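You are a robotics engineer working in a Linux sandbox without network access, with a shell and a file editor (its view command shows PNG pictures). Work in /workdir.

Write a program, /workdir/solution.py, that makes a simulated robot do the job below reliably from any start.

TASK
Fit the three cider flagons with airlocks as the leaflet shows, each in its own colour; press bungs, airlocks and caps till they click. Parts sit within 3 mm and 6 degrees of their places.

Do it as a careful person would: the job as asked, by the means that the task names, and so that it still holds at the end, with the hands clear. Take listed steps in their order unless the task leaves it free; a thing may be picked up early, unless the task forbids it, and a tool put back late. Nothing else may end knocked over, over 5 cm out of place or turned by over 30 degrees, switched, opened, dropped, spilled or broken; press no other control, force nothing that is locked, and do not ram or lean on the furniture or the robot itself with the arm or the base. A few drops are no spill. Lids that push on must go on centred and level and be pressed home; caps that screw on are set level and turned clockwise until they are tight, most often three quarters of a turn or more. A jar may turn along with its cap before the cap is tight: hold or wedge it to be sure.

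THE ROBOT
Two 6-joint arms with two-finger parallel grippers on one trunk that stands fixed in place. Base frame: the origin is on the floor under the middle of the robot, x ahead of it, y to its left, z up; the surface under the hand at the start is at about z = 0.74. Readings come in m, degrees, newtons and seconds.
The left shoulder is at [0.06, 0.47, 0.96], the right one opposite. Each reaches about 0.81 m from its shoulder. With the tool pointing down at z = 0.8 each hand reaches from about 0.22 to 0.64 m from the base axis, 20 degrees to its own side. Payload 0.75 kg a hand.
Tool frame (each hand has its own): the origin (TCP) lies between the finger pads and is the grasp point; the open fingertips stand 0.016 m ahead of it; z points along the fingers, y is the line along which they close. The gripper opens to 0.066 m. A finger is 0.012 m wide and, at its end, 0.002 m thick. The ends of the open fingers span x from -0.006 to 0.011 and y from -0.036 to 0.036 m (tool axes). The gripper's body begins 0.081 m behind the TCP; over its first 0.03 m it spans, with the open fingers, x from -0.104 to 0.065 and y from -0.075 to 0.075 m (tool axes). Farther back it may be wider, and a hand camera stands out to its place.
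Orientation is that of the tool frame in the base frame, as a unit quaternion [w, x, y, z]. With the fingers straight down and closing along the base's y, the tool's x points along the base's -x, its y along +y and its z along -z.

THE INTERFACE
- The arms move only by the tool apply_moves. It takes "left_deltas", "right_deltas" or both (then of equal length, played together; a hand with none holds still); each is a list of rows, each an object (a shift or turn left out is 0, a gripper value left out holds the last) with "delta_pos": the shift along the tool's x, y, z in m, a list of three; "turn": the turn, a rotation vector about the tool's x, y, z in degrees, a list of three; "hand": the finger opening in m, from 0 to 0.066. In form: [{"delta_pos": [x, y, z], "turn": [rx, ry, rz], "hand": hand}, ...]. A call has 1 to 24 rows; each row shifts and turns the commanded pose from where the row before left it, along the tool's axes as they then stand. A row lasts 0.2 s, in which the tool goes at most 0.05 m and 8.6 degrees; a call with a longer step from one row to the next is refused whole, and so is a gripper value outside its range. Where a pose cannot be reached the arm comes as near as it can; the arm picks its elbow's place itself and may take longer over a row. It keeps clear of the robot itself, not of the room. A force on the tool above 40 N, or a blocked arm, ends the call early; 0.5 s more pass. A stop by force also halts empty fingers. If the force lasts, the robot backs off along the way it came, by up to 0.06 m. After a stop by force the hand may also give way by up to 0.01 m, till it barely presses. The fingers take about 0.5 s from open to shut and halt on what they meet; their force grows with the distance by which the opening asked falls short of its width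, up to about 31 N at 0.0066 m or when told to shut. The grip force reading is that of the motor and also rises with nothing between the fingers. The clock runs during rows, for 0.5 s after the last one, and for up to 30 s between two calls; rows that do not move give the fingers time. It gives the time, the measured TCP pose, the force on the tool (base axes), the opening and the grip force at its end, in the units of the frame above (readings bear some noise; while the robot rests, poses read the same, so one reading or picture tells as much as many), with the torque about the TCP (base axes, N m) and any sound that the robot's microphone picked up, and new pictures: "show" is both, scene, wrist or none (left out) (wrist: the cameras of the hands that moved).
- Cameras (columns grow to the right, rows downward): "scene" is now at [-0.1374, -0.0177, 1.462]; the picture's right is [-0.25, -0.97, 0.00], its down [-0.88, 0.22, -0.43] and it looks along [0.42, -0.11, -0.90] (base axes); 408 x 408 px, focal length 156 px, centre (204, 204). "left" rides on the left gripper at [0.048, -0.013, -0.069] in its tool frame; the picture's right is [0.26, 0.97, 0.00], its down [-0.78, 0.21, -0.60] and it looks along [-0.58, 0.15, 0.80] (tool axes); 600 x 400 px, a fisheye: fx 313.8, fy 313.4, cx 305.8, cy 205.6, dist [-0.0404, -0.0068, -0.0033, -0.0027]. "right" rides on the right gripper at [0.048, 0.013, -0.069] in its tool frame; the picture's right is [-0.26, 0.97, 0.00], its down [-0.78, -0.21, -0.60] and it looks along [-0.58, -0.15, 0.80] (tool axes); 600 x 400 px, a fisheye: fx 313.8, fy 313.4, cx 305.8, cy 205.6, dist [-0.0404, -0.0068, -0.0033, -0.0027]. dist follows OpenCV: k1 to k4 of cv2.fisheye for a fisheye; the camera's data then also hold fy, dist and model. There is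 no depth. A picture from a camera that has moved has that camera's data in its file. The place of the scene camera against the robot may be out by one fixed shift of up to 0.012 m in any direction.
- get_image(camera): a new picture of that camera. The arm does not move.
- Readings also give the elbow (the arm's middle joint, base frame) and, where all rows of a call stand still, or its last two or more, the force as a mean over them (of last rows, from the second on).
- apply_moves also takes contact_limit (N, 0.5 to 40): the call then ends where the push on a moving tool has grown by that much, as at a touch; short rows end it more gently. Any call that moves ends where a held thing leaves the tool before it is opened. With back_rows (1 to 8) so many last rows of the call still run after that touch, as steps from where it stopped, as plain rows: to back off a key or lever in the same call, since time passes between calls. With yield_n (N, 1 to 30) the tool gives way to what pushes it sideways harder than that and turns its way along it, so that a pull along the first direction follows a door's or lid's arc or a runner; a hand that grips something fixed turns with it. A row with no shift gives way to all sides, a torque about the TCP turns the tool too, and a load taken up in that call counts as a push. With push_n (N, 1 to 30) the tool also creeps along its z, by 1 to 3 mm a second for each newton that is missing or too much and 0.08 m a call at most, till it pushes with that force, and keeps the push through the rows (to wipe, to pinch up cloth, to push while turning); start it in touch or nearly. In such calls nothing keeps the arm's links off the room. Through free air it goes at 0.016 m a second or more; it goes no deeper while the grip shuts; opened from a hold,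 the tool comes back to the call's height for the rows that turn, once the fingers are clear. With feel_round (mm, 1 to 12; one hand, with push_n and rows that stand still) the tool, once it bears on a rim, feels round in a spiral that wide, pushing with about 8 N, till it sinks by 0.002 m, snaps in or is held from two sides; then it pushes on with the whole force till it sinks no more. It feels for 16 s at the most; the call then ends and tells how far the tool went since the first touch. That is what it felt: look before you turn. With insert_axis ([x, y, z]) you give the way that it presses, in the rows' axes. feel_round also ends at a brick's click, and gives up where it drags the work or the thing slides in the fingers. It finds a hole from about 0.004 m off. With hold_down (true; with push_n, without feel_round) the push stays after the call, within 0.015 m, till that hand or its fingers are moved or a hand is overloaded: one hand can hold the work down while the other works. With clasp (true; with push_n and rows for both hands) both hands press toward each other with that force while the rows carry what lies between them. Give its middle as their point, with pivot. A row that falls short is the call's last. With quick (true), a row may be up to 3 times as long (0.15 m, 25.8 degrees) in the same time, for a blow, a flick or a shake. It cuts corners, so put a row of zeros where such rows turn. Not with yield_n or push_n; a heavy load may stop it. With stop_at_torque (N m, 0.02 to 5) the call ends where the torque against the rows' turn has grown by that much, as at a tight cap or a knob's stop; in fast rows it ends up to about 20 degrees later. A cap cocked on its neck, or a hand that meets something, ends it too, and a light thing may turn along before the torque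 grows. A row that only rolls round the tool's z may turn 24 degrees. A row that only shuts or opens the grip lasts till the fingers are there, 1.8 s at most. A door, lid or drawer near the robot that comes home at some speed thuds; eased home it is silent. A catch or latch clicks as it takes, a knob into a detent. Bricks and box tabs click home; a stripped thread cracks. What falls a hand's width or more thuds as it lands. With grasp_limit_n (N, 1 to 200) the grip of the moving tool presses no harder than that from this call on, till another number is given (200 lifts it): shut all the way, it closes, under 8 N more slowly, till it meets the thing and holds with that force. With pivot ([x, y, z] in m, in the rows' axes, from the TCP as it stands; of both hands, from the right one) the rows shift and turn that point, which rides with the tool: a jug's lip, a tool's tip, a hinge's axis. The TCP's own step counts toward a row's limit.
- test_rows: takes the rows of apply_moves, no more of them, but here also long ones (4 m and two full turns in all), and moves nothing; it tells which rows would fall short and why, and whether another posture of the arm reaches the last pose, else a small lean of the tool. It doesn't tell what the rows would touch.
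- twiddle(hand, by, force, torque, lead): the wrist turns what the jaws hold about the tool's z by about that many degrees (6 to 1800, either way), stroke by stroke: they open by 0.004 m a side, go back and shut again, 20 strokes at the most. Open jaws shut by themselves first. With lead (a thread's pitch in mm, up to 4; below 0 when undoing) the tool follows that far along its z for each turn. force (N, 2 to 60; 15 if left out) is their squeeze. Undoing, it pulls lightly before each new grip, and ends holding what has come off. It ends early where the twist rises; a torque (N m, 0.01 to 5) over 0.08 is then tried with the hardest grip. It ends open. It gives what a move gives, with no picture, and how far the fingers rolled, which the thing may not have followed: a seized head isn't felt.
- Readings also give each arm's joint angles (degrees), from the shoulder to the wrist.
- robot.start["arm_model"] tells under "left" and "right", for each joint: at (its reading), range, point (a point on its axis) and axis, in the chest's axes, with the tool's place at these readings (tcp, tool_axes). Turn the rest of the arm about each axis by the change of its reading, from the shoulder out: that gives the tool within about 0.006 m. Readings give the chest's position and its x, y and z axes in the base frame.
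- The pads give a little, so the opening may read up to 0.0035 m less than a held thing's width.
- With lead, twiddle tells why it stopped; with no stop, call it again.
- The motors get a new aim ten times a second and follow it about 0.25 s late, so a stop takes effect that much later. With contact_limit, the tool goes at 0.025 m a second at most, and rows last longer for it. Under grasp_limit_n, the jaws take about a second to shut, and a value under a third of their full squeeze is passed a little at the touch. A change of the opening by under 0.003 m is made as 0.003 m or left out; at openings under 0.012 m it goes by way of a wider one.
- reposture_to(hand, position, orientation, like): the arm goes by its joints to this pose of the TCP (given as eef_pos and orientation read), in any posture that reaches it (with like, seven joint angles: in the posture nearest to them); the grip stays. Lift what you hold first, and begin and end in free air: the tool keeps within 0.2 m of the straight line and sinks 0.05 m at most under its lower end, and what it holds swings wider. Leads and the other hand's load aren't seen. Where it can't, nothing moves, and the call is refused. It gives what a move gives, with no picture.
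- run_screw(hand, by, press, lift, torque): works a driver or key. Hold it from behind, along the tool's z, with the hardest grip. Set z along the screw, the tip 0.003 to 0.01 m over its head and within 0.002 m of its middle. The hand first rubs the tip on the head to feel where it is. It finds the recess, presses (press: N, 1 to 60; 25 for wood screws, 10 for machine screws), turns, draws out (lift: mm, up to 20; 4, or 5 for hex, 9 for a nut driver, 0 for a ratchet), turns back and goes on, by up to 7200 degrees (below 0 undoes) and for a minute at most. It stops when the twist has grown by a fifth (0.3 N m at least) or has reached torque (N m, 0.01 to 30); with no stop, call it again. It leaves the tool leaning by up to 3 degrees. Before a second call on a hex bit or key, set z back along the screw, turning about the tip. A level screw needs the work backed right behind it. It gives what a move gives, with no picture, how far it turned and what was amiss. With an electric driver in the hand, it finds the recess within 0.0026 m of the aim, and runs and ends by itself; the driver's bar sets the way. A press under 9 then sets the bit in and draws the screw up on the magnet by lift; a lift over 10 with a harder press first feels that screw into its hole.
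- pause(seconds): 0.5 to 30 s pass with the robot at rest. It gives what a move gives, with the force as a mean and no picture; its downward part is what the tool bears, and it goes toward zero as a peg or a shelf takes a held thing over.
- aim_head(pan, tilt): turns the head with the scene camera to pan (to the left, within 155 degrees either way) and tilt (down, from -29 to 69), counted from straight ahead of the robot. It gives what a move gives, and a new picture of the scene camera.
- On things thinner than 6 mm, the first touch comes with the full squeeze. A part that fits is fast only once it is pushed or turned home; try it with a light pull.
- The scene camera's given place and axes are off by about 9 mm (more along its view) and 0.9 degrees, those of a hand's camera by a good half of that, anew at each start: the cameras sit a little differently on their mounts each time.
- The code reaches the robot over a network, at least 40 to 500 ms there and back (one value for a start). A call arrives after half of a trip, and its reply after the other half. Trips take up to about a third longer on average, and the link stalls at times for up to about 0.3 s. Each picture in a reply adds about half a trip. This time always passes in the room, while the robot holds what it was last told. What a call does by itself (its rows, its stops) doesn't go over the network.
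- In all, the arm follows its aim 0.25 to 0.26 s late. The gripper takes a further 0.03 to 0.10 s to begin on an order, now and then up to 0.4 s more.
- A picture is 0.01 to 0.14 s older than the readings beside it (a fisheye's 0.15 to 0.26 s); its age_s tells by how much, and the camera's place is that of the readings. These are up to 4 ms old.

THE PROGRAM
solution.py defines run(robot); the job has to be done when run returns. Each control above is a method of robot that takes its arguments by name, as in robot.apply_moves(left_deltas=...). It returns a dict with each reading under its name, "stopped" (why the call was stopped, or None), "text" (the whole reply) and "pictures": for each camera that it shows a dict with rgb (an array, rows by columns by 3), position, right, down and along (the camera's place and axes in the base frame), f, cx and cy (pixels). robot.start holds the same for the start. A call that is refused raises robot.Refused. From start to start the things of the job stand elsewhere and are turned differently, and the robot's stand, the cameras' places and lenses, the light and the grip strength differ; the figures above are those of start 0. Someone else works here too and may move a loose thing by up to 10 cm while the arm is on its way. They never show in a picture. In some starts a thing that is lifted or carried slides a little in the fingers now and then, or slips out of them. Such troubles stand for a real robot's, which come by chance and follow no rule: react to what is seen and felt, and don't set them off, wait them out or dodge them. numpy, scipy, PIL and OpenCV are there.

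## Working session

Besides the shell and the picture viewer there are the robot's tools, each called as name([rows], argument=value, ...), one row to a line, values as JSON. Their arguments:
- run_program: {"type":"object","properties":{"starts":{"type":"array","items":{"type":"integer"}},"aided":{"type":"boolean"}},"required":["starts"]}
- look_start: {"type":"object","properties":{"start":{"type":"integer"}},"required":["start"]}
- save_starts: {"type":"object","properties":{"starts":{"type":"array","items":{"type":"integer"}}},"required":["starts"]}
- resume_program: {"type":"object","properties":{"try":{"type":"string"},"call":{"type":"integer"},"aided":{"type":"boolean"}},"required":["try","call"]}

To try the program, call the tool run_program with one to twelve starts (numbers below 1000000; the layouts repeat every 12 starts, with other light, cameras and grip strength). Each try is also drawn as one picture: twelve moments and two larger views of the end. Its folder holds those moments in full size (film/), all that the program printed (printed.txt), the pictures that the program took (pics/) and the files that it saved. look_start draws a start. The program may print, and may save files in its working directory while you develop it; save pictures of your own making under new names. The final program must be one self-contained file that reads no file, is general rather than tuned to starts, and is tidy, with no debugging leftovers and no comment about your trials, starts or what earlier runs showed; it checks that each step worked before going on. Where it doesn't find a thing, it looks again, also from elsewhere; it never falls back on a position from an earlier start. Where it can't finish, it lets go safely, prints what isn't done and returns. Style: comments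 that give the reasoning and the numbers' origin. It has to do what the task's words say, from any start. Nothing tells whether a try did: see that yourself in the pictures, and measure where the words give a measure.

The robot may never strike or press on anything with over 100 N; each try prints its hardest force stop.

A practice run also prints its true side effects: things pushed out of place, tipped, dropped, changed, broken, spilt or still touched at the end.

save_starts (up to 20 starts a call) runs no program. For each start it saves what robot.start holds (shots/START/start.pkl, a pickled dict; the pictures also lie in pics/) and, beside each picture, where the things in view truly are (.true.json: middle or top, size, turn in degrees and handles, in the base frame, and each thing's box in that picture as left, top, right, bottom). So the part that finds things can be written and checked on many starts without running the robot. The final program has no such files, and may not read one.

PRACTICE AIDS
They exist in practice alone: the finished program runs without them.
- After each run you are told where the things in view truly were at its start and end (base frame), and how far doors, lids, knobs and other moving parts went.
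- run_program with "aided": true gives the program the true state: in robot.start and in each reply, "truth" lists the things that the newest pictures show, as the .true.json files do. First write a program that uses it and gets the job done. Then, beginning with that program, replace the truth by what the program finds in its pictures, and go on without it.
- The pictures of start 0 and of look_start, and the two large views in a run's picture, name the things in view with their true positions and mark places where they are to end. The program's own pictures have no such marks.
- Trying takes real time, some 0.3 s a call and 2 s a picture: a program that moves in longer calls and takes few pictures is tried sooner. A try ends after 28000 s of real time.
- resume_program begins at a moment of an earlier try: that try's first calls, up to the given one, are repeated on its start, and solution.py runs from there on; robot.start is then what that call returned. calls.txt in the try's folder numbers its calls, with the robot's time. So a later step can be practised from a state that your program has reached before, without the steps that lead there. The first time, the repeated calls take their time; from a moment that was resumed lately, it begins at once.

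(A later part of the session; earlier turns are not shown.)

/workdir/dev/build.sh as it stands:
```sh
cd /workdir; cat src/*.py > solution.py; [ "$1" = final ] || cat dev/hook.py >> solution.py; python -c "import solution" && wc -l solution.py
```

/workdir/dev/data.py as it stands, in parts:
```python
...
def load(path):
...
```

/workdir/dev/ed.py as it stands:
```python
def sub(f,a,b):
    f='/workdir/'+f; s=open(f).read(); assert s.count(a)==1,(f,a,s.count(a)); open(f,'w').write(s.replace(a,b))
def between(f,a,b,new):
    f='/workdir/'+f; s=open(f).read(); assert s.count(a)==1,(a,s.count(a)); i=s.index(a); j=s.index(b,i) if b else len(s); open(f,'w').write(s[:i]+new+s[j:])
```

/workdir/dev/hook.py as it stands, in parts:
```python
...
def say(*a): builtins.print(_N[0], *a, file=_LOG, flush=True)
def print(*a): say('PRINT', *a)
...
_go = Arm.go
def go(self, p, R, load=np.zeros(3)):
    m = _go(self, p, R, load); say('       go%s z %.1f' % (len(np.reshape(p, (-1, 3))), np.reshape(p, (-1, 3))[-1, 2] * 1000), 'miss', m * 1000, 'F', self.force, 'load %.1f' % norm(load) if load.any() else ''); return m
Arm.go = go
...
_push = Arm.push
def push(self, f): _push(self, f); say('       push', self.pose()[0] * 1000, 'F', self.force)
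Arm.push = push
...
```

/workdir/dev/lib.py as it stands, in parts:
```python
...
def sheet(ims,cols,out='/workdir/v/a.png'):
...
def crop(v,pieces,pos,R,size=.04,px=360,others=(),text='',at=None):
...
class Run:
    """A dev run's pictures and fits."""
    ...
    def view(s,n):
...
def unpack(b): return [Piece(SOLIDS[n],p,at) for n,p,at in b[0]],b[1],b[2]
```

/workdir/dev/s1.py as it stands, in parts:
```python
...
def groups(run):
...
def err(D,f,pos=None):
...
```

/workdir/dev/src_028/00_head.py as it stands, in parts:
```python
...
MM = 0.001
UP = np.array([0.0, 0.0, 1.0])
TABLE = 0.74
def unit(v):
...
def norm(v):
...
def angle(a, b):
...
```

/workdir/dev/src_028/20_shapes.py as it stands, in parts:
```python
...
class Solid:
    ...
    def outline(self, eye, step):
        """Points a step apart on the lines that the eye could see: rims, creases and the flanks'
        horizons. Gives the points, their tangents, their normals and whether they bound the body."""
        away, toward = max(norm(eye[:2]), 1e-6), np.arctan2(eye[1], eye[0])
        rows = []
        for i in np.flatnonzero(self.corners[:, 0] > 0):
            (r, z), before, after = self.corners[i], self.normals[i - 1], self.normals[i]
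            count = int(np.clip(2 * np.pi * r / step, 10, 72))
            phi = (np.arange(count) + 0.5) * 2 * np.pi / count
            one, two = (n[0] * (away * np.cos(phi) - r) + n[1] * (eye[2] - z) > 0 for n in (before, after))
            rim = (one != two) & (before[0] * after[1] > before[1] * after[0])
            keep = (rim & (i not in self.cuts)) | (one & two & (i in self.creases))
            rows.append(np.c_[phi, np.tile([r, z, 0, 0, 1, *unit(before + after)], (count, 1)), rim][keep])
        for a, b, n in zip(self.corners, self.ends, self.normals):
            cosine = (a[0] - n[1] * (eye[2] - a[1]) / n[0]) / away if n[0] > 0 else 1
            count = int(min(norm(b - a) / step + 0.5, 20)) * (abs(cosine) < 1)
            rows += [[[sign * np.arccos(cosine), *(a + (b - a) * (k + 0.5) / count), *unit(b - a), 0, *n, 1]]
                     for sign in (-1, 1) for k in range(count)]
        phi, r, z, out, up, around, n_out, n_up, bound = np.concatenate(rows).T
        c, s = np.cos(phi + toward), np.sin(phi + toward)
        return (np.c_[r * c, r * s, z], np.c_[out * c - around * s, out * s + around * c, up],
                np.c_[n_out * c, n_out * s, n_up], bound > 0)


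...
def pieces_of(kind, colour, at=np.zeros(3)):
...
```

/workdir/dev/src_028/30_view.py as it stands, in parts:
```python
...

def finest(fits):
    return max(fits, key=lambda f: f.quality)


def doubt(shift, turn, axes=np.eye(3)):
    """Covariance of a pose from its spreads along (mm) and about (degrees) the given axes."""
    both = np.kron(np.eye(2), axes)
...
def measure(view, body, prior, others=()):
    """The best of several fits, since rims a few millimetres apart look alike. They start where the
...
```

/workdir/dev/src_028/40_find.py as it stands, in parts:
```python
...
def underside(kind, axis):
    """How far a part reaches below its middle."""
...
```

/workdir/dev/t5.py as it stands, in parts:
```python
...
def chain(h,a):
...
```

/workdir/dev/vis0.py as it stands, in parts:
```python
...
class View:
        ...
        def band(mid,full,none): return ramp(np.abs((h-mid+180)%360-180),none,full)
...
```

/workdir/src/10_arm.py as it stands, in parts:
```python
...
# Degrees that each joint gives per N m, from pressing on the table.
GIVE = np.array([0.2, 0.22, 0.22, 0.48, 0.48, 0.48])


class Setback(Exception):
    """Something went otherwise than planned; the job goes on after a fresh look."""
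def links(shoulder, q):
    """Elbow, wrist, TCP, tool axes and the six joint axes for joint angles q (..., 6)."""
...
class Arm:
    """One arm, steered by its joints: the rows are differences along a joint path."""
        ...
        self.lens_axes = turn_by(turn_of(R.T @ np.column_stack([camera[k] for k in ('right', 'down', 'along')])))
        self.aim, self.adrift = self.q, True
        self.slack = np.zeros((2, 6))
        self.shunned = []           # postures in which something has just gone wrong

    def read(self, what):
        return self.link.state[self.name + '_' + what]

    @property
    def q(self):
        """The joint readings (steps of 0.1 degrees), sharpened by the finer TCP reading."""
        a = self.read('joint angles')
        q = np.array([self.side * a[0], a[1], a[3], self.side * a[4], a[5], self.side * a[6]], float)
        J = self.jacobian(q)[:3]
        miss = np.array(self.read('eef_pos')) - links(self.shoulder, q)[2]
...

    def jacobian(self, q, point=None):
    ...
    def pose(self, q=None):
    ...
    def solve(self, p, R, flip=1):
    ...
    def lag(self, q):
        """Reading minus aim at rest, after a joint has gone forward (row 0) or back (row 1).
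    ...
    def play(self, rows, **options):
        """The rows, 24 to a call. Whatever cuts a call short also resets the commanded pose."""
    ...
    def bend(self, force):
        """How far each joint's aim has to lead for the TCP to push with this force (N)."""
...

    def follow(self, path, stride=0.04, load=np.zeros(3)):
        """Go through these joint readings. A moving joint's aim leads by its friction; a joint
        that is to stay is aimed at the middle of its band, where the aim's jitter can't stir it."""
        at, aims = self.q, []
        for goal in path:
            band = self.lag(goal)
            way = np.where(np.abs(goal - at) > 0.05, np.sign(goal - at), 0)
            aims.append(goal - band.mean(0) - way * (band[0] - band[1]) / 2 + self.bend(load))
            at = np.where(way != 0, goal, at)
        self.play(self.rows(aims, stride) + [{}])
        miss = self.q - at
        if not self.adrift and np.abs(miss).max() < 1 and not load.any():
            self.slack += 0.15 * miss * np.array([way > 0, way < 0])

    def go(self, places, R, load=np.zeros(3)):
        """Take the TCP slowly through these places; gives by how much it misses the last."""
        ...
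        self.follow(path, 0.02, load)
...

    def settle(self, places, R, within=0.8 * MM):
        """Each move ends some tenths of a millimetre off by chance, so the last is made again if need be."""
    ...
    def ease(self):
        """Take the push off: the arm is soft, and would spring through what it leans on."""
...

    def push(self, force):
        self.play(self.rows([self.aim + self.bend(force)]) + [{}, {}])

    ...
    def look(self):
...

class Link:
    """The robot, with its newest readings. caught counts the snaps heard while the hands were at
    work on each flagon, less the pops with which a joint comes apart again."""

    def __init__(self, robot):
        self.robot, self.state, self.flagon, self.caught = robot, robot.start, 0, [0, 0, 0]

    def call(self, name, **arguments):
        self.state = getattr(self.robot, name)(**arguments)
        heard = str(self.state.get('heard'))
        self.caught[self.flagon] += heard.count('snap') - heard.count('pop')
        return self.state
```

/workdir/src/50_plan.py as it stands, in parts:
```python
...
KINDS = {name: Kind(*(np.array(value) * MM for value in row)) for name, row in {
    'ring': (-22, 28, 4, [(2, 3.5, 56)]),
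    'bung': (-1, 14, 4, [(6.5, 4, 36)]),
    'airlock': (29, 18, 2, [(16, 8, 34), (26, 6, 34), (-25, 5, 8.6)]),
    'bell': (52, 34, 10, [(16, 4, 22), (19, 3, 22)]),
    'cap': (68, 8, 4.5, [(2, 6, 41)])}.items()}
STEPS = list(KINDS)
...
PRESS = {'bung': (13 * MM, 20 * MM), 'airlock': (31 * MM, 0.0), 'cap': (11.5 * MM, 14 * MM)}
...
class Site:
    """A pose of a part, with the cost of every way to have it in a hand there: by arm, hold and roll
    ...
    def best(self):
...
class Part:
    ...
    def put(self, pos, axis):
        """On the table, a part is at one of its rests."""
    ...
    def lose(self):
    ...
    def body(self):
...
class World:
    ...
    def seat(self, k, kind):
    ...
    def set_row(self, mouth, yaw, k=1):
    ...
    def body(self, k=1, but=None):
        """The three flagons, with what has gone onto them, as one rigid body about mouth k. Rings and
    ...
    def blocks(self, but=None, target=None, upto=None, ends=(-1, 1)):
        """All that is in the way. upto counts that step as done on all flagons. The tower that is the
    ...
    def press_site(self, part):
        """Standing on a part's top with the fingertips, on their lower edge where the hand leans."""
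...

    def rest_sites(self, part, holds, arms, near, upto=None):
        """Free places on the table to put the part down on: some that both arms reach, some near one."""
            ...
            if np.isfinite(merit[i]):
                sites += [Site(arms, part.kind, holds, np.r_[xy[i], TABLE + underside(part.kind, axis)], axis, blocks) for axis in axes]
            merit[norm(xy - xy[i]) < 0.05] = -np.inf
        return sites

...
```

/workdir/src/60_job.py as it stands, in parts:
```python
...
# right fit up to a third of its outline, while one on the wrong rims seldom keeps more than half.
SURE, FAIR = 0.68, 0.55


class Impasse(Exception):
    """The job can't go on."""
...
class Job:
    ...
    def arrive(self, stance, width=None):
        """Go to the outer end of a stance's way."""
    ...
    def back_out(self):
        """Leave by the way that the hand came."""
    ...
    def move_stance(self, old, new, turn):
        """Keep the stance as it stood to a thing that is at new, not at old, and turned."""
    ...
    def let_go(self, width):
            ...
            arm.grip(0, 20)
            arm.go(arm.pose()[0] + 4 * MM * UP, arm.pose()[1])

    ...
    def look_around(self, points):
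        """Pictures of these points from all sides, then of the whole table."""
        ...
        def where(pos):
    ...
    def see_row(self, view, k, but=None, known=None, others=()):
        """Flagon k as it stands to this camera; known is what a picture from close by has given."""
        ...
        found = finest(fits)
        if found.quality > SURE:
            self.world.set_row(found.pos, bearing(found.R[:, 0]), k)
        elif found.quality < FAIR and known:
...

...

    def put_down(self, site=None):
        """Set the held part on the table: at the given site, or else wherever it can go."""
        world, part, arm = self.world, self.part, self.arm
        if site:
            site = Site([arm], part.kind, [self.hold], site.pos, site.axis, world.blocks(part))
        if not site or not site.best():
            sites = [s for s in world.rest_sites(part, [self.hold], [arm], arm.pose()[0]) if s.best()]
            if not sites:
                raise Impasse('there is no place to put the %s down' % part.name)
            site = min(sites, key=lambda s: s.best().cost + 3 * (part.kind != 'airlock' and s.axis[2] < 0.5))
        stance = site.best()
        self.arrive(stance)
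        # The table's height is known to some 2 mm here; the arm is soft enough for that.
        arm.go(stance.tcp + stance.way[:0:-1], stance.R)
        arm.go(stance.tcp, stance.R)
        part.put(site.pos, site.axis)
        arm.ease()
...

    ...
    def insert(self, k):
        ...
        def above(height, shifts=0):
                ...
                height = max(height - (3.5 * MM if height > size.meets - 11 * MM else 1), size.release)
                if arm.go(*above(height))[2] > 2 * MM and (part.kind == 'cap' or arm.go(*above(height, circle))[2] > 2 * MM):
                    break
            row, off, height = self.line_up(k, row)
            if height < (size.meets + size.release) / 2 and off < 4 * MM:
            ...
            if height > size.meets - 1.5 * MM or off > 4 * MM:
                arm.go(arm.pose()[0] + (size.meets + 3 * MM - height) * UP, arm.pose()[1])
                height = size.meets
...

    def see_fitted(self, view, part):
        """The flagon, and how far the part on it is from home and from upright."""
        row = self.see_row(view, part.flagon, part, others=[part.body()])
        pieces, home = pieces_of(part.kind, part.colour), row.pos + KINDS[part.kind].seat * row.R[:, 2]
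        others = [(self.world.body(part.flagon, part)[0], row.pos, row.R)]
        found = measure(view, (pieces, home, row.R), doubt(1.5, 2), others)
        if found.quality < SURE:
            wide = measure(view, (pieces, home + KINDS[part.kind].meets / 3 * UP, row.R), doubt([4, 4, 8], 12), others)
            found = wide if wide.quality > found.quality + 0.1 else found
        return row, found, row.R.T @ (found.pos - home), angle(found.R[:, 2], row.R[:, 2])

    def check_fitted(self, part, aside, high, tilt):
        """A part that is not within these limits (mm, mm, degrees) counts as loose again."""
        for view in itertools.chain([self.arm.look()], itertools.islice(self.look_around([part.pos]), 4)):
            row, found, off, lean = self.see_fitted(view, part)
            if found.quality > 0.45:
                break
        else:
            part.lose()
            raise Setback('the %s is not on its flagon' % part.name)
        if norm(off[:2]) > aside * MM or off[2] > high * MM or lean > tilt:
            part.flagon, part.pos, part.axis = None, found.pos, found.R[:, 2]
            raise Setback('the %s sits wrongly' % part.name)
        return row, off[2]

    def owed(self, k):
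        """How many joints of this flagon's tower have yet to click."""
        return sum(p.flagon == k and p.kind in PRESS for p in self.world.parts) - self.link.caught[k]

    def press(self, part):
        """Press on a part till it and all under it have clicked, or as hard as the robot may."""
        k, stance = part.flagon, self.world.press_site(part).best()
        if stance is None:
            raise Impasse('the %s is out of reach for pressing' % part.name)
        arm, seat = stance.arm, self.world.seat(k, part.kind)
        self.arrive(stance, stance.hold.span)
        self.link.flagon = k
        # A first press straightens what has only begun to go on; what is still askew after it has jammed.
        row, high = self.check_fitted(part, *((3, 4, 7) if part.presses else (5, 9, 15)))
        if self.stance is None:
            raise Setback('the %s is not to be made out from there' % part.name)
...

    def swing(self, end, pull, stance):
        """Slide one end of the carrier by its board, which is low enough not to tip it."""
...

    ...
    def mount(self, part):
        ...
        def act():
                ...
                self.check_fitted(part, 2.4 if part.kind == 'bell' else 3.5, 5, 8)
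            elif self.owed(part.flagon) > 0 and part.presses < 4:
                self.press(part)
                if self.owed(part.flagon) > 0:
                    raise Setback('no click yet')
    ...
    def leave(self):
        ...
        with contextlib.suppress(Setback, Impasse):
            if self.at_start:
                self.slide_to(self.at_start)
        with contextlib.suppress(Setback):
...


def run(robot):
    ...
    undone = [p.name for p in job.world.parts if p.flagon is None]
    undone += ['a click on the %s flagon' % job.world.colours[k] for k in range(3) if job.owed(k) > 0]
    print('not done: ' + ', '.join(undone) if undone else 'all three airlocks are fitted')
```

```bash
cd /workdir/dev && rm -rf src_030 && cp -r ../src src_030 && grep -n "outline(" ../src/*.py | cut -c1-150; sed -n 40,80p lib.py
cat > e1.py <<'E'
from ed import *
sub('src/20_shapes.py',"""            one, two = (n[0] * (away * np.cos(phi) - r) + n[1] * (eye[2] - z) > 0 for n in (before, after))
            rim = (one != two) & (before[0] * after[1] > before[1] * after[0])
            keep = (rim & (i not in self.cuts)) | (one & two & (i in self.creases))
            rows.append(np.c_[phi, np.tile([r, z, 0, 0, 1, *unit(before + after)], (count, 1)), rim][keep])
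""","""            one, two = (n[0] * (away * np.cos(phi) - r) + n[1] * (eye[2] - z) > 0 for n in (before, after))
            rim = (one != two) & (before[0] * after[1] > before[1] * after[0])
            keep = (rim & (i not in self.cuts)) | (one & two & (i in self.creases))
            # A top that is seen at a flat angle mirrors the light, so its paint ends short of its far rim.
            pale = np.where(one, before[1], after[1]) * (eye[2] - z < 0.55 * norm(eye - z * UP)) > 0.9
            rows.append(np.c_[phi, np.tile([r, z, 0, 0, 1, *unit(before + after)], (count, 1)), rim & ~pale][keep])
""")
sub('src/30_view.py',"""def finest(fits):
    return max(fits, key=lambda f: f.quality)
""","""def finest(fits):
    \"\"\"The first fit began at the expected pose and has to be clearly beaten. One that has slid
    out of sight with all but a short arc is no better for matching that arc well.\"\"\"
    most = max(f.count for f in fits) + 1
    return max(fits, key=lambda f: f.quality * (f.count / most) ** 0.3 + 0.05 * (f is fits[0]))
""")
E
python e1.py
cat > s3.py <<'E'
from s1 import *
rows=[]
for run in sys.argv[1:]:
    D,G=groups(run); R=Run(run)
    for n,g in G.items():
        for who in('see_held','see_fitted'):
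            if g[who] and g['see_row']:
                v=R.view(n); out=[]
                for fs in (g[who],g['see_row']):
                    old=max(fs,key=lambda f:f['fit'][3]); new=[]
                    for f in fs:
                        new.append(measure(v,unpack(f['body']),f['prior'],[unpack(o) for o in f['others']]))
                        if finest(new).quality>SURE: break
                    b=finest(new); out.append((err(D,old),err(D,old,b.pos),b))
                if out[0][0] is not None and out[1][0] is not None:
                    rows.append((run,n,who,g[who][0]['body'][0][0][0],out[0][2].quality,out[0][2].count,out[1][2].quality,out[1][2].count,out[0][0]-out[1][0],out[0][1]-out[1][1]))
pickle.dump(rows,open('/tmp/s3_%s.pkl'%sys.argv[1],'wb'))
E
(python s3.py 030_start4 030_start5 030_start8 & python s3.py 030_start9 030_start10 029_start1; wait)
cat > s4.py <<'E'
from lib import *
rows=sum((pickle.load(open(f,'rb')) for f in glob.glob('/tmp/s3_*.pkl')),[])
for who in('see_held','see_fitted'):
    for kind in STEPS:
        for j in(-2,-1):
            E=np.array([r[j] for r in rows if r[2:4]==(who,kind)]); print(who,kind,len(E),'xy',np.percentile(norm(E[:,:2]),[50,90,99]).round(1),'z',np.percentile(E[:,2],[1,50,99]).round(1),end=' | ')
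        print()
for r in rows:
    if norm(r[-1][:2])>2.4 or abs(r[-1][2])>2.5 or r[4]<.55 or r[6]<.6: print(*r[:4],'q %.2f n %d row q %.2f n %d'%r[4:8],r[8].round(1),r[9].round(1))
E
python s4.py
```

```text
../src/20_shapes.py:34:    def outline(self, eye, step):
../src/30_view.py:72:    def outline(self, pieces, pos, R, others=()):
../src/30_view.py:79:                P, T, N, bound = piece.solid.outline(eye, 2.5 * norm(eye) / self.f[0])
../src/30_view.py:133:        P, uv, across, owner, bound = view.outline(pieces, pos, R, others)
../src/30_view.py:154:    P, uv, across = view.outline(*body, others)[:3]
    S=[v for a in arms.values() for v in [v for v in V if v.arm is a and v.i>0][:7]]
    return arms,V,S,T
class Run:
    """A dev run's pictures and fits."""
    def __init__(s,name):
        s.dir='/workdir/runs/'+name; s.D=pickle.load(open(s.dir+'/d.pkl','rb')); s.fits=s.D['fits']
        s.files=sorted((f for f in glob.glob(s.dir+'/pics/*.png') if not os.path.basename(f).startswith('000_')),key=lambda f:int(os.path.basename(f).split('_')[0]))
        s.arms={}
        for h,(e,l,la) in s.D['cal'].items():
            a=Arm.__new__(Arm); a.name=h; a.side=1 if h=='right' else -1; a.shoulder=np.array([0.06,-0.47*a.side,0.96]); a.error,a.lens,a.lens_axes=e,l,la; s.arms[h]=a
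    def view(s,n):
        L=s.D['looks'][n]; a=s.arms[L['arm']]
        class A: q=L['q']; read=staticmethod(lambda w:L['width']); pose=a.pose; lens=a.lens; lens_axes=a.lens_axes
        v=View(A,dict(L['cam'],rgb=cv2.imread(s.files[n])[...,::-1].copy())); v.arm=a; v.truth=L['truth']; v.n=n; v.call=L['call']; return v
def unpack(b): return [Piece(SOLIDS[n],p,at) for n,p,at in b[0]],b[1],b[2]
see_held ring 55 xy [0.7 1.3 1.8] z [-5.1 -0.2  0.5] | see_held ring 55 xy [0.6 1.5 2.1] z [-5.1 -0.3  0.5] | 
see_held bung 56 xy [1.1 1.8 2.3] z [-2.8 -0.8  0.6] | see_held bung 56 xy [1.1 1.8 2.3] z [-2.1 -0.8  0.6] | 
see_held airlock 60 xy [0.9 1.4 1.9] z [-1.7  0.1  1.6] | see_held airlock 60 xy [0.8 1.3 1.9] z [-1.3 -0.1  1.5] | 
see_held bell 66 xy [0.8 1.3 2.3] z [-0.7  0.2  1.6] | see_held bell 66 xy [0.8 1.4 2.3] z [-0.7  0.2  1.6] | 
see_held cap 61 xy [1.1 1.7 2.1] z [-2.1 -0.8  0.7] | see_held cap 61 xy [1.1 1.7 2.1] z [-2.1 -0.8 -0. ] | 
see_fitted ring 18 xy [0.6 1.1 1.2] z [-1.4 -0.7  0.1] | see_fitted ring 18 xy [0.6 1.1 1.2] z [-1.4 -0.6  0.1] | 
see_fitted bung 18 xy [0.8 1.3 1.6] z [-1.6 -0.7  0.5] | see_fitted bung 18 xy [0.9 1.4 3.2] z [-1.5 -0.7  0.3] | 
see_fitted airlock 18 xy [0.5 0.8 1.1] z [-0.5 -0.1  0.6] | see_fitted airlock 18 xy [0.5 1.  1.7] z [-0.5 -0.   0.6] | 
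see_fitted bell 18 xy [0.6 1.  1.2] z [-0.4  0.3  1.5] | see_fitted bell 18 xy [0.6 1.  1.2] z [-0.4  0.3  1.5] | 
see_fitted cap 22 xy [0.9 1.6 4. ] z [-1.8 -0.9  4.7] | see_fitted cap 22 xy [0.8 1.6 4.1] z [-1.8 -0.9  5. ] | 
030_start9 116 see_held bell q 0.95 n 166 row q 0.56 n 228 [ 0.2  0.5 -0. ] [0.2 0.5 0.1]
030_start9 117 see_held bell q 0.95 n 166 row q 0.57 n 221 [0.5 1.1 0.7] [0.6 1.4 0.7]
030_start9 145 see_fitted cap q 0.79 n 128 row q 0.70 n 55 [-3.2  3.2  5.8] [-3.7  2.7  6.2]
030_start10 107 see_held bell q 0.90 n 136 row q 0.82 n 58 [ 0.2 -3.6  2.3] [ 0.2 -3.6  2.3]
029_start1 73 see_held bung q 0.94 n 134 row q 0.78 n 146 [ 1.9  1.5 -2.5] [ 1.9  1.5 -2.5]
030_start5 22 see_held ring q 0.87 n 182 row q 0.57 n 142 [ 1.3 -0.9 -4.8] [ 1.3 -1.  -4.8]
030_start5 23 see_held ring q 0.89 n 186 row q 0.62 n 139 [ 1.1 -0.6 -5.4] [ 1.1 -0.6 -5.4]
030_start8 62 see_fitted bung q 0.64 n 94 row q 0.77 n 206 [-0.5 -0.2 -0.6] [ 3.6 -0.6 -0.1]
```

```bash
cd /workdir/dev && cat > t1.py <<'E'
from lib import *
ims=[]
for run,n,who,size in (('030_start8',62,'see_fitted',.04),('030_start9',145,'see_row',.09),('030_start5',22,'see_row',.09)):
    R=Run(run); v=R.view(n); f=[f for f in R.fits if f['n']==n and who in f['who']][0]
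    b=unpack(f['body']); oth=[unpack(o) for o in f['others']]; g=measure(v,b,f['prior'],oth)
    ims.append(crop(v,b[0],g.pos,g.R,size,480,oth,'%d %s q%.2f'%(n,who,g.quality),at=g.pos))
sheet(ims,3)
E
python t1.py
```

```text
(no output)
```

View /workdir/v/a.png

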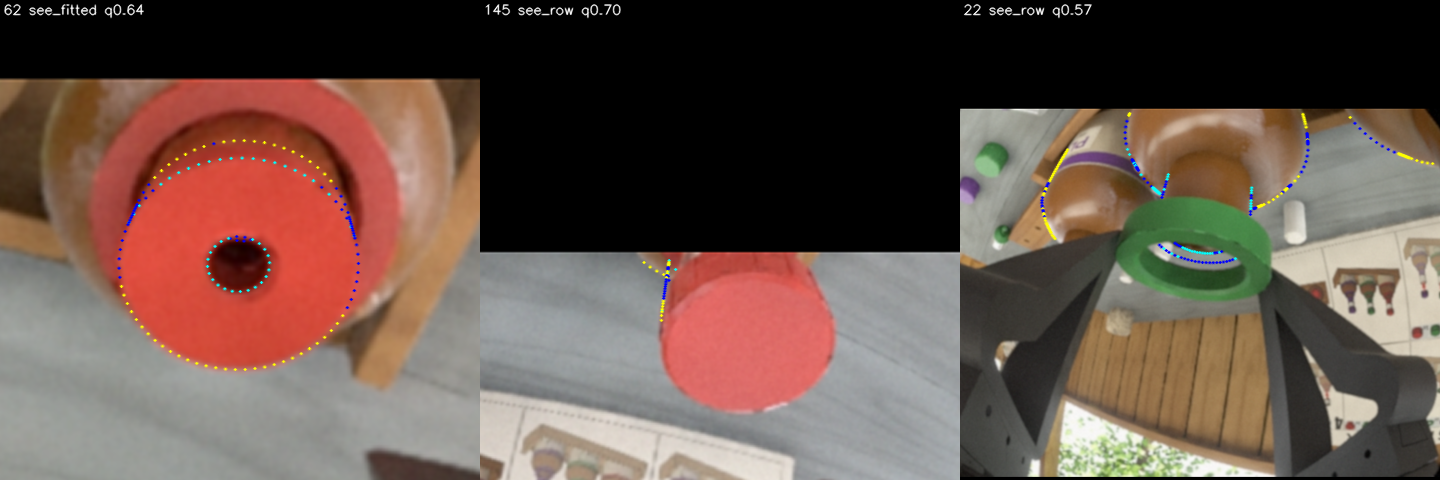

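```bash
cd /workdir/dev && cat > e2.py <<'E'
from ed import *
sub('src/30_view.py',"+ 0.05 * (f is fits[0]))","+ 0.02 * (f is fits[0]))")
sub('src/30_view.py',"The first fit began at the expected pose and has to be clearly beaten.","The first fit began at the expected pose and wins a near tie.")
# sounds
between('src/10_arm.py','class Link:',None,'''class Link:
    """The robot, with its newest readings. caught counts the snaps heard while the hands were at
    work on each flagon, less the pops with which a joint comes apart again. A reply names each
    sound only once, so one that has both leaves the count in doubt."""

    def __init__(self, robot):
        self.robot, self.state, self.flagon = robot, robot.start, 0
        self.caught, self.in_doubt = [0] * 3, [False] * 3

    def call(self, name, **arguments):
        self.state = getattr(self.robot, name)(**arguments)
        snap, pop = (sound in str(self.state.get('heard')) for sound in ('snap', 'pop'))
        self.caught[self.flagon] += snap or -pop
        self.in_doubt[self.flagon] |= snap and pop
        return self.state
''')
between('src/10_arm.py','    def push(self, force):','    @property\n    def force','''    def push(self, q, force):
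        """Press toward posture q. The aims lead from the middle of the friction bands: a joint left
        at the edge of its band would slip back under the load and drag the fingers sideways."""
        self.play(self.rows([q - self.lag(q).mean(0) + self.bend(force)], 0.02) + [{}, {}])

''')
J='src/60_job.py'
sub(J,"""        if found.quality > SURE:
            self.world.set_row(""","""        # With under 150 points of outline in the picture, a fit may be out by some 5 mm.
        if found.quality > SURE and found.count > 150:
            self.world.set_row(""")
between(J,'    def put_down(self, site=None):','        stance = site.best()\n','''    def put_down(self, site=None):
        """Set the held part on the table: at the given site, or else wherever it can go. Fingers
        that have come to reach past a part's lower end have to let go of it a little higher."""
        world, part, arm = self.world, self.part, self.arm
        sites = [Site([arm], part.kind, [self.hold], site.pos, site.axis, world.blocks(part))] if site else []
        for lift in (0, 3 * MM, 7 * MM, 14 * MM):
            if not any(s.best() for s in sites):
                sites = world.rest_sites(part, [self.hold], [arm], arm.pose()[0], lift=lift)
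        sites = [s for s in sites if s.best()]
        if not sites:
            raise Impasse('there is no place to put the %s down' % part.name)
        site = min(sites, key=lambda s: s.best().cost + 3 * (part.kind != 'airlock' and s.axis[2] < 0.5))
''')
sub('src/50_plan.py',"def rest_sites(self, part, holds, arms, near, upto=None):","def rest_sites(self, part, holds, arms, near, upto=None, lift=0.0):")
sub('src/50_plan.py',"""                sites += [Site(arms, part.kind, holds, np.r_[xy[i], TABLE + underside(part.kind, axis)], axis, blocks) for axis in axes]
""","""                sites += [Site(arms, part.kind, holds, np.r_[xy[i], TABLE + lift + underside(part.kind, axis)], axis, blocks)
                          for axis in axes]
""")
between(J,'    def see_fitted(self, view, part):','    def swing(self, end, pull, stance):','''    def see_fitted(self, view, part):
        """A part on its flagon, and how far it is from home (in the row's axes) and from upright."""
        row = self.see_row(view, part.flagon, part, others=[part.body()])
        pieces, home = pieces_of(part.kind, part.colour), row.pos + KINDS[part.kind].seat * row.R[:, 2]
        others = [(self.world.body(part.flagon, part)[0], row.pos, row.R)]
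        found = measure(view, (pieces, home, row.R), doubt(1.5, 2), others)
        if found.quality < SURE:
            wide = measure(view, (pieces, home + KINDS[part.kind].meets / 3 * UP, row.R), doubt([4, 4, 8], 12), others)
            found = wide if wide.quality > found.quality + 0.1 else found
        return found, row.R.T @ (found.pos - home), angle(found.R[:, 2], row.R[:, 2])

    def check_fitted(self, part, aside, high, tilt):
        """A part that two pictures show beyond these limits (mm, mm, degrees) counts as loose again."""
        wrong = []
        for view in itertools.chain([self.arm.look()], itertools.islice(self.look_around([part.pos]), 4)):
            found, off, lean = self.see_fitted(view, part)
            if found.quality > FAINT:
                if norm(off[:2]) < aside * MM and off[2] < high * MM and lean < tilt:
                    return found, off[2]
                wrong.append(found)
                if len(wrong) == 2:
                    break
        if not wrong:
            part.lose()
            raise Setback('the %s is not on its flagon' % part.name)
        found = finest(wrong)
        part.flagon, part.pos, part.axis = None, found.pos, found.R[:, 2]
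        raise Setback('the %s sits wrongly' % part.name)

    def joints(self, k):
        return sum(p.flagon == k and p.kind in PRESS for p in self.world.parts)

    def owed(self, k):
        """Whether a joint of this flagon's tower has yet to click."""
        return self.link.caught[k] < self.joints(k) or self.link.in_doubt[k]

    def press(self, part):
        """Press on a part till it and all under it have clicked, or as hard as the robot may."""
        link, k, stance = self.link, part.flagon, self.world.press_site(part).best()
        if stance is None:
            raise Impasse('the %s is out of reach for pressing' % part.name)
        arm, top = stance.arm, PRESS[part.kind][0]
        planned = self.world.seat(k, part.kind) + top * UP
        self.arrive(stance, stance.hold.span)
        link.flagon = k
        # A first press straightens what has only begun to go on; what is still askew after it has jammed.
        found, high = self.check_fitted(part, *((3, 4, 7) if part.presses else (5, 9, 15)))
        if self.stance is None:
            self.arrive(stance, stance.hold.span)
            found, (*_, high), _ = self.see_fitted(arm.look(), part)
        if found.quality < FAINT:
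            raise Setback('the %s is not to be made out from there' % part.name)
        stance = self.move_stance(planned, found.pos + top * found.R[:, 2], np.eye(3))
        home = stance.tcp - (np.clip(high, 0, 6 * MM) + MM) * UP
        arm.go(stance.tcp + stance.way[:0:-1], stance.R)
        arm.settle(stance.tcp + 4 * MM * UP, stance.R, 1.2 * MM)
        arm.go(home, stance.R)
        part.presses += 1
        # Bungs click at a reading of about 21 N, airlocks at 18 and caps at 12; the robot stops at 40.
        # A count that is in doubt is settled by a press with the whole force.
        in_doubt, link.in_doubt[k] = link.in_doubt[k], False
        for force in np.arange(7, 50, 3.5):
            if not (in_doubt or self.owed(k)) or arm.force[2] > 29 or arm.pose()[0][2] < home[2] - 8 * MM:
                break
            arm.push(arm.solve(home, stance.R), -force * UP)
        link.caught[k] = min(link.caught[k], self.joints(k))
        arm.ease()
        self.back_out()

''')
sub(J,"""SURE, FAIR = 0.68, 0.55
""","""# A part on its flagon stands among others of its colour, and keeps less.
SURE, FAIR, FAINT = 0.68, 0.55, 0.45
""")
sub(J,"elif self.owed(part.flagon) > 0 and","elif self.owed(part.flagon) and")
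sub(J,"if self.owed(part.flagon) > 0:","if self.owed(part.flagon):")
sub(J,"if job.owed(k) > 0]","if job.owed(k)]")
sub(J,"            if self.at_start:\n","            if self.at_start and self.part is None:\n")
sub('dev/hook.py',"def push(self, f): _push(self, f); say('       push',","def push(self, q, f): _push(self, q, f); say('       push', -f[2],")
E
python e2.py
cat > s5.py <<'E'
from lib import *
M=[]
for run in sys.argv[1:]:
    R=Run(run)
    for m in R.D['moves']:
        if m['adrift'] or m['load'].any() or 'ease' in m['who'] or 'press' in m['who'] and 'settle' not in m['who'] and 'travel' not in m['who']: continue
        a=R.arms[m['arm']]; at=m['at']
        for g in m['path']: way=np.where(np.abs(g-at)>0.05,np.sign(g-at),0); at=np.where(way!=0,g,at)
        el,wr,tcp,Rt,_=links(a.shoulder,m['q'])
        M.append(dict(run=run,call=m['call'],arm=m['arm'],q=m['q'],way=way,lag=m['q']-m['aim'],miss=m['q']-at,tm=(tcp-links(a.shoulder,m['path'][-1])[2])*1000,who=m['who'],reach=norm(wr[:2]-a.shoulder[:2]),treach=norm(tcp[:2]-a.shoulder[:2]),step=np.abs(m['path'][-1]-m['at']),slack=m['slack']))
pickle.dump(M,open('/tmp/M.pkl','wb'))
for key in('travel','settle','back_out'):
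    T=np.array([m['tm'] for m in M if key in m['who'][:3]]); print(key,len(T),'xy',np.percentile(norm(T[:,:2]),[50,90,99]),'z',np.percentile(T[:,2],[1,10,50,90,99]))
for j in range(6):
    for w in(1,-1):
        S=[m for m in M if m['way'][j]==w]; L=np.array([m['lag'][j] for m in S]); E=np.array([m['miss'][j] for m in S]); print(j,w,len(S),'lag',np.percentile(L,[2,16,50,84,98]),'miss',np.percentile(E,[2,16,50,84,98]))
E
python s5.py 030_start{4,5,8,9,10}
```

```text
travel 312 xy [1.56 3.22 4.99] z [-5.51 -3.17 -0.58  2.01  4.18]
settle 1160 xy [0.89 1.9  4.1 ] z [-4.45 -2.23 -0.29  1.47  4.23]
back_out 185 xy [1.1  2.34 4.13] z [-5.7  -2.66 -0.43  1.63  4.85]
0 1 577 lag [-0.61 -0.35 -0.18 -0.04  0.12] miss [-0.24 -0.1  -0.02  0.11  0.27]
0 -1 628 lag [-0.19 -0.    0.17  0.3   0.47] miss [-0.25 -0.11  0.02  0.1   0.25]
1 1 1263 lag [-0.39  0.05  0.3   0.57  0.95] miss [-0.5  -0.2  -0.01  0.22  0.6 ]
1 -1 802 lag [1.61 2.2  2.87 3.32 3.64] miss [-0.79 -0.25  0.06  0.26  0.57]
2 1 1211 lag [-1.13 -0.58 -0.15  0.3   1.01] miss [-0.83 -0.29 -0.01  0.34  1.1 ]
2 -1 895 lag [-0.25  0.39  0.79  1.37  2.53] miss [-1.13 -0.37  0.03  0.38  1.22]
3 1 875 lag [-0.61 -0.3  -0.1   0.08  0.33] miss [-0.44 -0.17 -0.    0.18  0.41]
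3 -1 880 lag [-0.23 -0.01  0.2   0.46  0.78] miss [-0.45 -0.21 -0.    0.2   0.48]
4 1 879 lag [-1.22 -0.55 -0.21  0.17  0.65] miss [-0.68 -0.32 -0.05  0.28  0.68]
4 -1 1293 lag [-0.58 -0.08  0.27  0.6   0.99] miss [-0.71 -0.3  -0.02  0.26  0.6 ]
5 1 981 lag [-0.87 -0.48 -0.22  0.06  0.35] miss [-0.5  -0.21 -0.02  0.26  0.58]
5 -1 856 lag [-0.39 -0.07  0.17  0.4   0.65] miss [-0.49 -0.22  0.01  0.21  0.43]
```

```bash
cd /workdir/dev && cat > s6.py <<'E'
from lib import *
M=pickle.load(open('/tmp/M.pkl','rb'))
im=np.full((900,1500,3),255,np.uint8)
def plot(ix,iy,X,Y,C,xr,yr,t):
    x0,y0=ix*375,iy*300; cv2.rectangle(im,(x0+5,y0+5),(x0+370,y0+295),(0,0,0)); cv2.putText(im,t+' x%s y%s'%(xr,yr),(x0+10,y0+20),0,.4,(0,0,0),1,cv2.LINE_AA)
    for x,y,c in zip(X,Y,C): cv2.circle(im,(int(x0+5+365*np.clip((x-xr[0])/(xr[1]-xr[0]),0,1)),int(y0+295-290*np.clip((y-yr[0])/(yr[1]-yr[0]),0,1))),1,c,-1)
for iy,(j,yr) in enumerate(((1,(-1,4.5)),(2,(-2,3.5)),(4,(-2,2)))):
    S=[m for m in M if m['way'][j]!=0]; C=[(0,0,255) if m['way'][j]>0 else (255,0,0) for m in S]; Y=[m['lag'][j] for m in S]
    plot(0,iy,[m['q'][2] for m in S],Y,C,(20,150),yr,'j%d vs q2'%j)
    plot(1,iy,[m['q'][1]+m['q'][2]-90 for m in S],Y,C,(-60,90),yr,'j%d vs pitch'%j)
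    plot(2,iy,[np.log10(m['step'][j]+.01) for m in S],Y,C,(-1.5,2),yr,'j%d vs logstep'%j)
    S=[m for m in S if m['run']=='030_start4' and m['arm']=='right']; plot(3,iy,[m['call'] for m in S],[m['lag'][j] for m in S],[(0,0,255) if m['way'][j]>0 else (255,0,0) for m in S],(0,950),yr,'j%d vs call'%j)
cv2.imwrite('/workdir/v/a.png',im)
E
python s6.py
```

```text
(no output)
```

View /workdir/v/a.png

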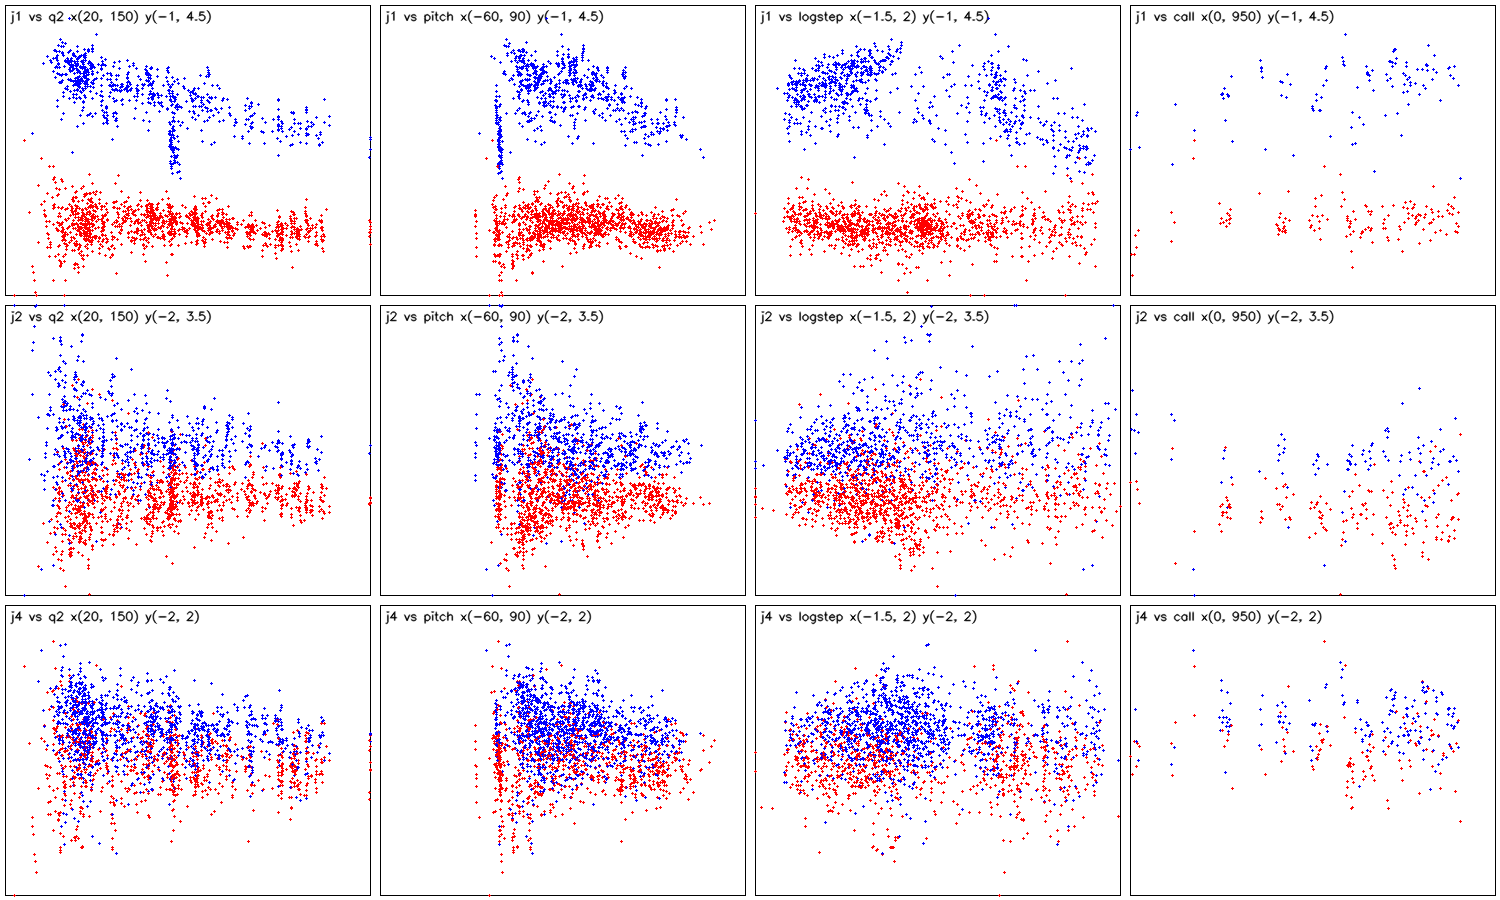

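```bash
cd /workdir/dev && cat > s7.py <<'E'
from lib import *
M=pickle.load(open('/tmp/M.pkl','rb'))
# simulate learners: residual = observed lag - model
class A: shoulder=np.zeros(3); slack=np.zeros((2,6))
for m in M:
    a=A(); m['base']=Arm.lag(a,m['q']); m['J']=Arm.jacobian(a,m['q'])[:3]
def sim(gd,gc,decay,lim):
    S={}; out=[]; raw=[]
    for m in M:
        s,c=S.setdefault((m['run'],m['arm']),[np.zeros((2,6)),np.zeros(6)])
        if 'travel' in m['who'][:2] or 'survey' in m['who'][:1]: c*=decay
        w=m['way']; band=m['base']+s+c; pred=np.where(w>0,band[0],band[1]); e=np.where(w!=0,m['lag']-pred,0)
        if 'settle' in m['who'][:3]: out.append(m['J']@np.radians(e)*1000)
        if lim: 
            if np.abs(e).max()<1: s+=gd*e*np.array([w>0,w<0]); c+=gc*e
        else:
            e=e.clip(-1,1); s+=gd*e*np.array([w>0,w<0]); c+=gc*e
    out=np.array(out); return np.percentile(norm(out),[50,75,90,99]),out.std(0)
for a in [(0,0,0,1),(.15,0,0,1),(.15,0,0,0),(.05,0,0,0),(.3,0,0,0),(.05,.15,0,0),(.05,.15,1,0),(.05,.3,0,0),(.05,.3,.5,0),(.05,.3,1,0),(.05,.5,.5,0),(.1,.2,.5,0)]: print(a,*sim(*a))
E
python s7.py
```

```text
(0, 0, 0, 1) [3.12 4.49 5.82 8.37] [1.25 1.18 2.41]
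(0.15, 0, 0, 1) [1.54 2.24 3.36 5.76] [1.08 0.88 1.65]
(0.15, 0, 0, 0) [1.49 2.23 3.19 5.43] [1.05 0.82 1.64]
(0.05, 0, 0, 0) [1.7  2.46 3.61 5.93] [1.02 0.86 1.78]
(0.3, 0, 0, 0) [1.47 2.13 3.12 5.89] [1.08 0.82 1.62]
(0.05, 0.15, 0, 0) [1.35 1.98 2.85 5.14] [0.78 0.7  1.5 ]
(0.05, 0.15, 1, 0) [1.36 2.02 2.87 5.43] [0.99 0.77 1.49]
(0.05, 0.3, 0, 0) [1.25 1.82 2.63 5.15] [0.75 0.68 1.44]
(0.05, 0.3, 0.5, 0) [1.22 1.85 2.72 5.24] [0.77 0.69 1.44]
(0.05, 0.3, 1, 0) [1.24 1.91 2.72 5.63] [0.9  0.74 1.44]
(0.05, 0.5, 0.5, 0) [1.18 1.81 2.64 5.31] [0.77 0.7  1.45]
(0.1, 0.2, 0.5, 0) [1.27 1.88 2.73 5.37] [0.82 0.7  1.45]
```

```bash
cd /workdir/dev && cat > e3.py <<'E'
from ed import *
A='src/10_arm.py'; J='src/60_job.py'
between(A,'    def follow(self, path','        at, aims = self.q, []','''    def follow(self, path, stride=0.04, load=None):
        """Go through these joint readings. A moving joint's aim leads by its friction; a joint that
        is to stay is aimed at the middle of its band, where the aim's jitter can't stir it. load is the
        force to push with where the hand may touch something; misses in free air correct the bands."""
''')
sub(A,"""        at, aims = self.q, []
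""","""        at, aims, lead = self.q, [], 0 if load is None else self.bend(load)
""")
sub(A,"/ 2 + self.bend(load))","/ 2 + lead)")
between(A,"        miss = self.q - at\n","    def go(","""        if load is None and not self.adrift:
            self.slack += (self.q - at).clip(-1, 1) * (0.3 * (way != 0) + 0.07 * np.array([way > 0, way < 0]))

""")
sub(A,"def go(self, places, R, load=np.zeros(3)):","def go(self, places, R, load=None):")
sub(A,"""GIVE = np.array([0.2, 0.22, 0.22, 0.48, 0.48, 0.48])
""","""GIVE = np.array([0.2, 0.22, 0.22, 0.48, 0.48, 0.48])
TOUCH = np.zeros(3)     # the load for a move that may meet something, but is not to push
""")
sub(J,"arm.go(arm.pose()[0] + 4 * MM * UP, arm.pose()[1])","arm.go(arm.pose()[0] + 4 * MM * UP, arm.pose()[1], TOUCH)")
sub(J,"""        arm.go(stance.tcp, stance.R)
        part.put(""","""        arm.go(stance.tcp, stance.R, TOUCH)
        part.put(""")
sub(J,"""                if arm.go(*above(height))[2] > 2 * MM and (part.kind == 'cap' or arm.go(*above(height, circle))[2] > 2 * MM):
                    break
""","""                stuck = arm.go(*above(height), TOUCH)[2] > 2 * MM
                if stuck and (part.kind == 'cap' or arm.go(*above(height, circle), TOUCH)[2] > 2 * MM):
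                    break
""")
sub(J,"- height) * UP, arm.pose()[1])","- height) * UP, arm.pose()[1], TOUCH)")
sub(J,"arm.go(home, stance.R)","arm.go(home, stance.R, TOUCH)")
H='dev/hook.py'
sub(H,"def go(self, p, R, load=np.zeros(3)):","def go(self, p, R, load=None):")
sub(H,"if load.any() else","if load is not None and load.any() else")
sub(H,"stride=0.04, load=np.zeros(3)):","stride=0.04, load=None):")
sub('dev/s5.py',"m['load'].any()","m['load'] is not None")
E
python e3.py; sh build.sh
```

```text
1968 solution.py
```

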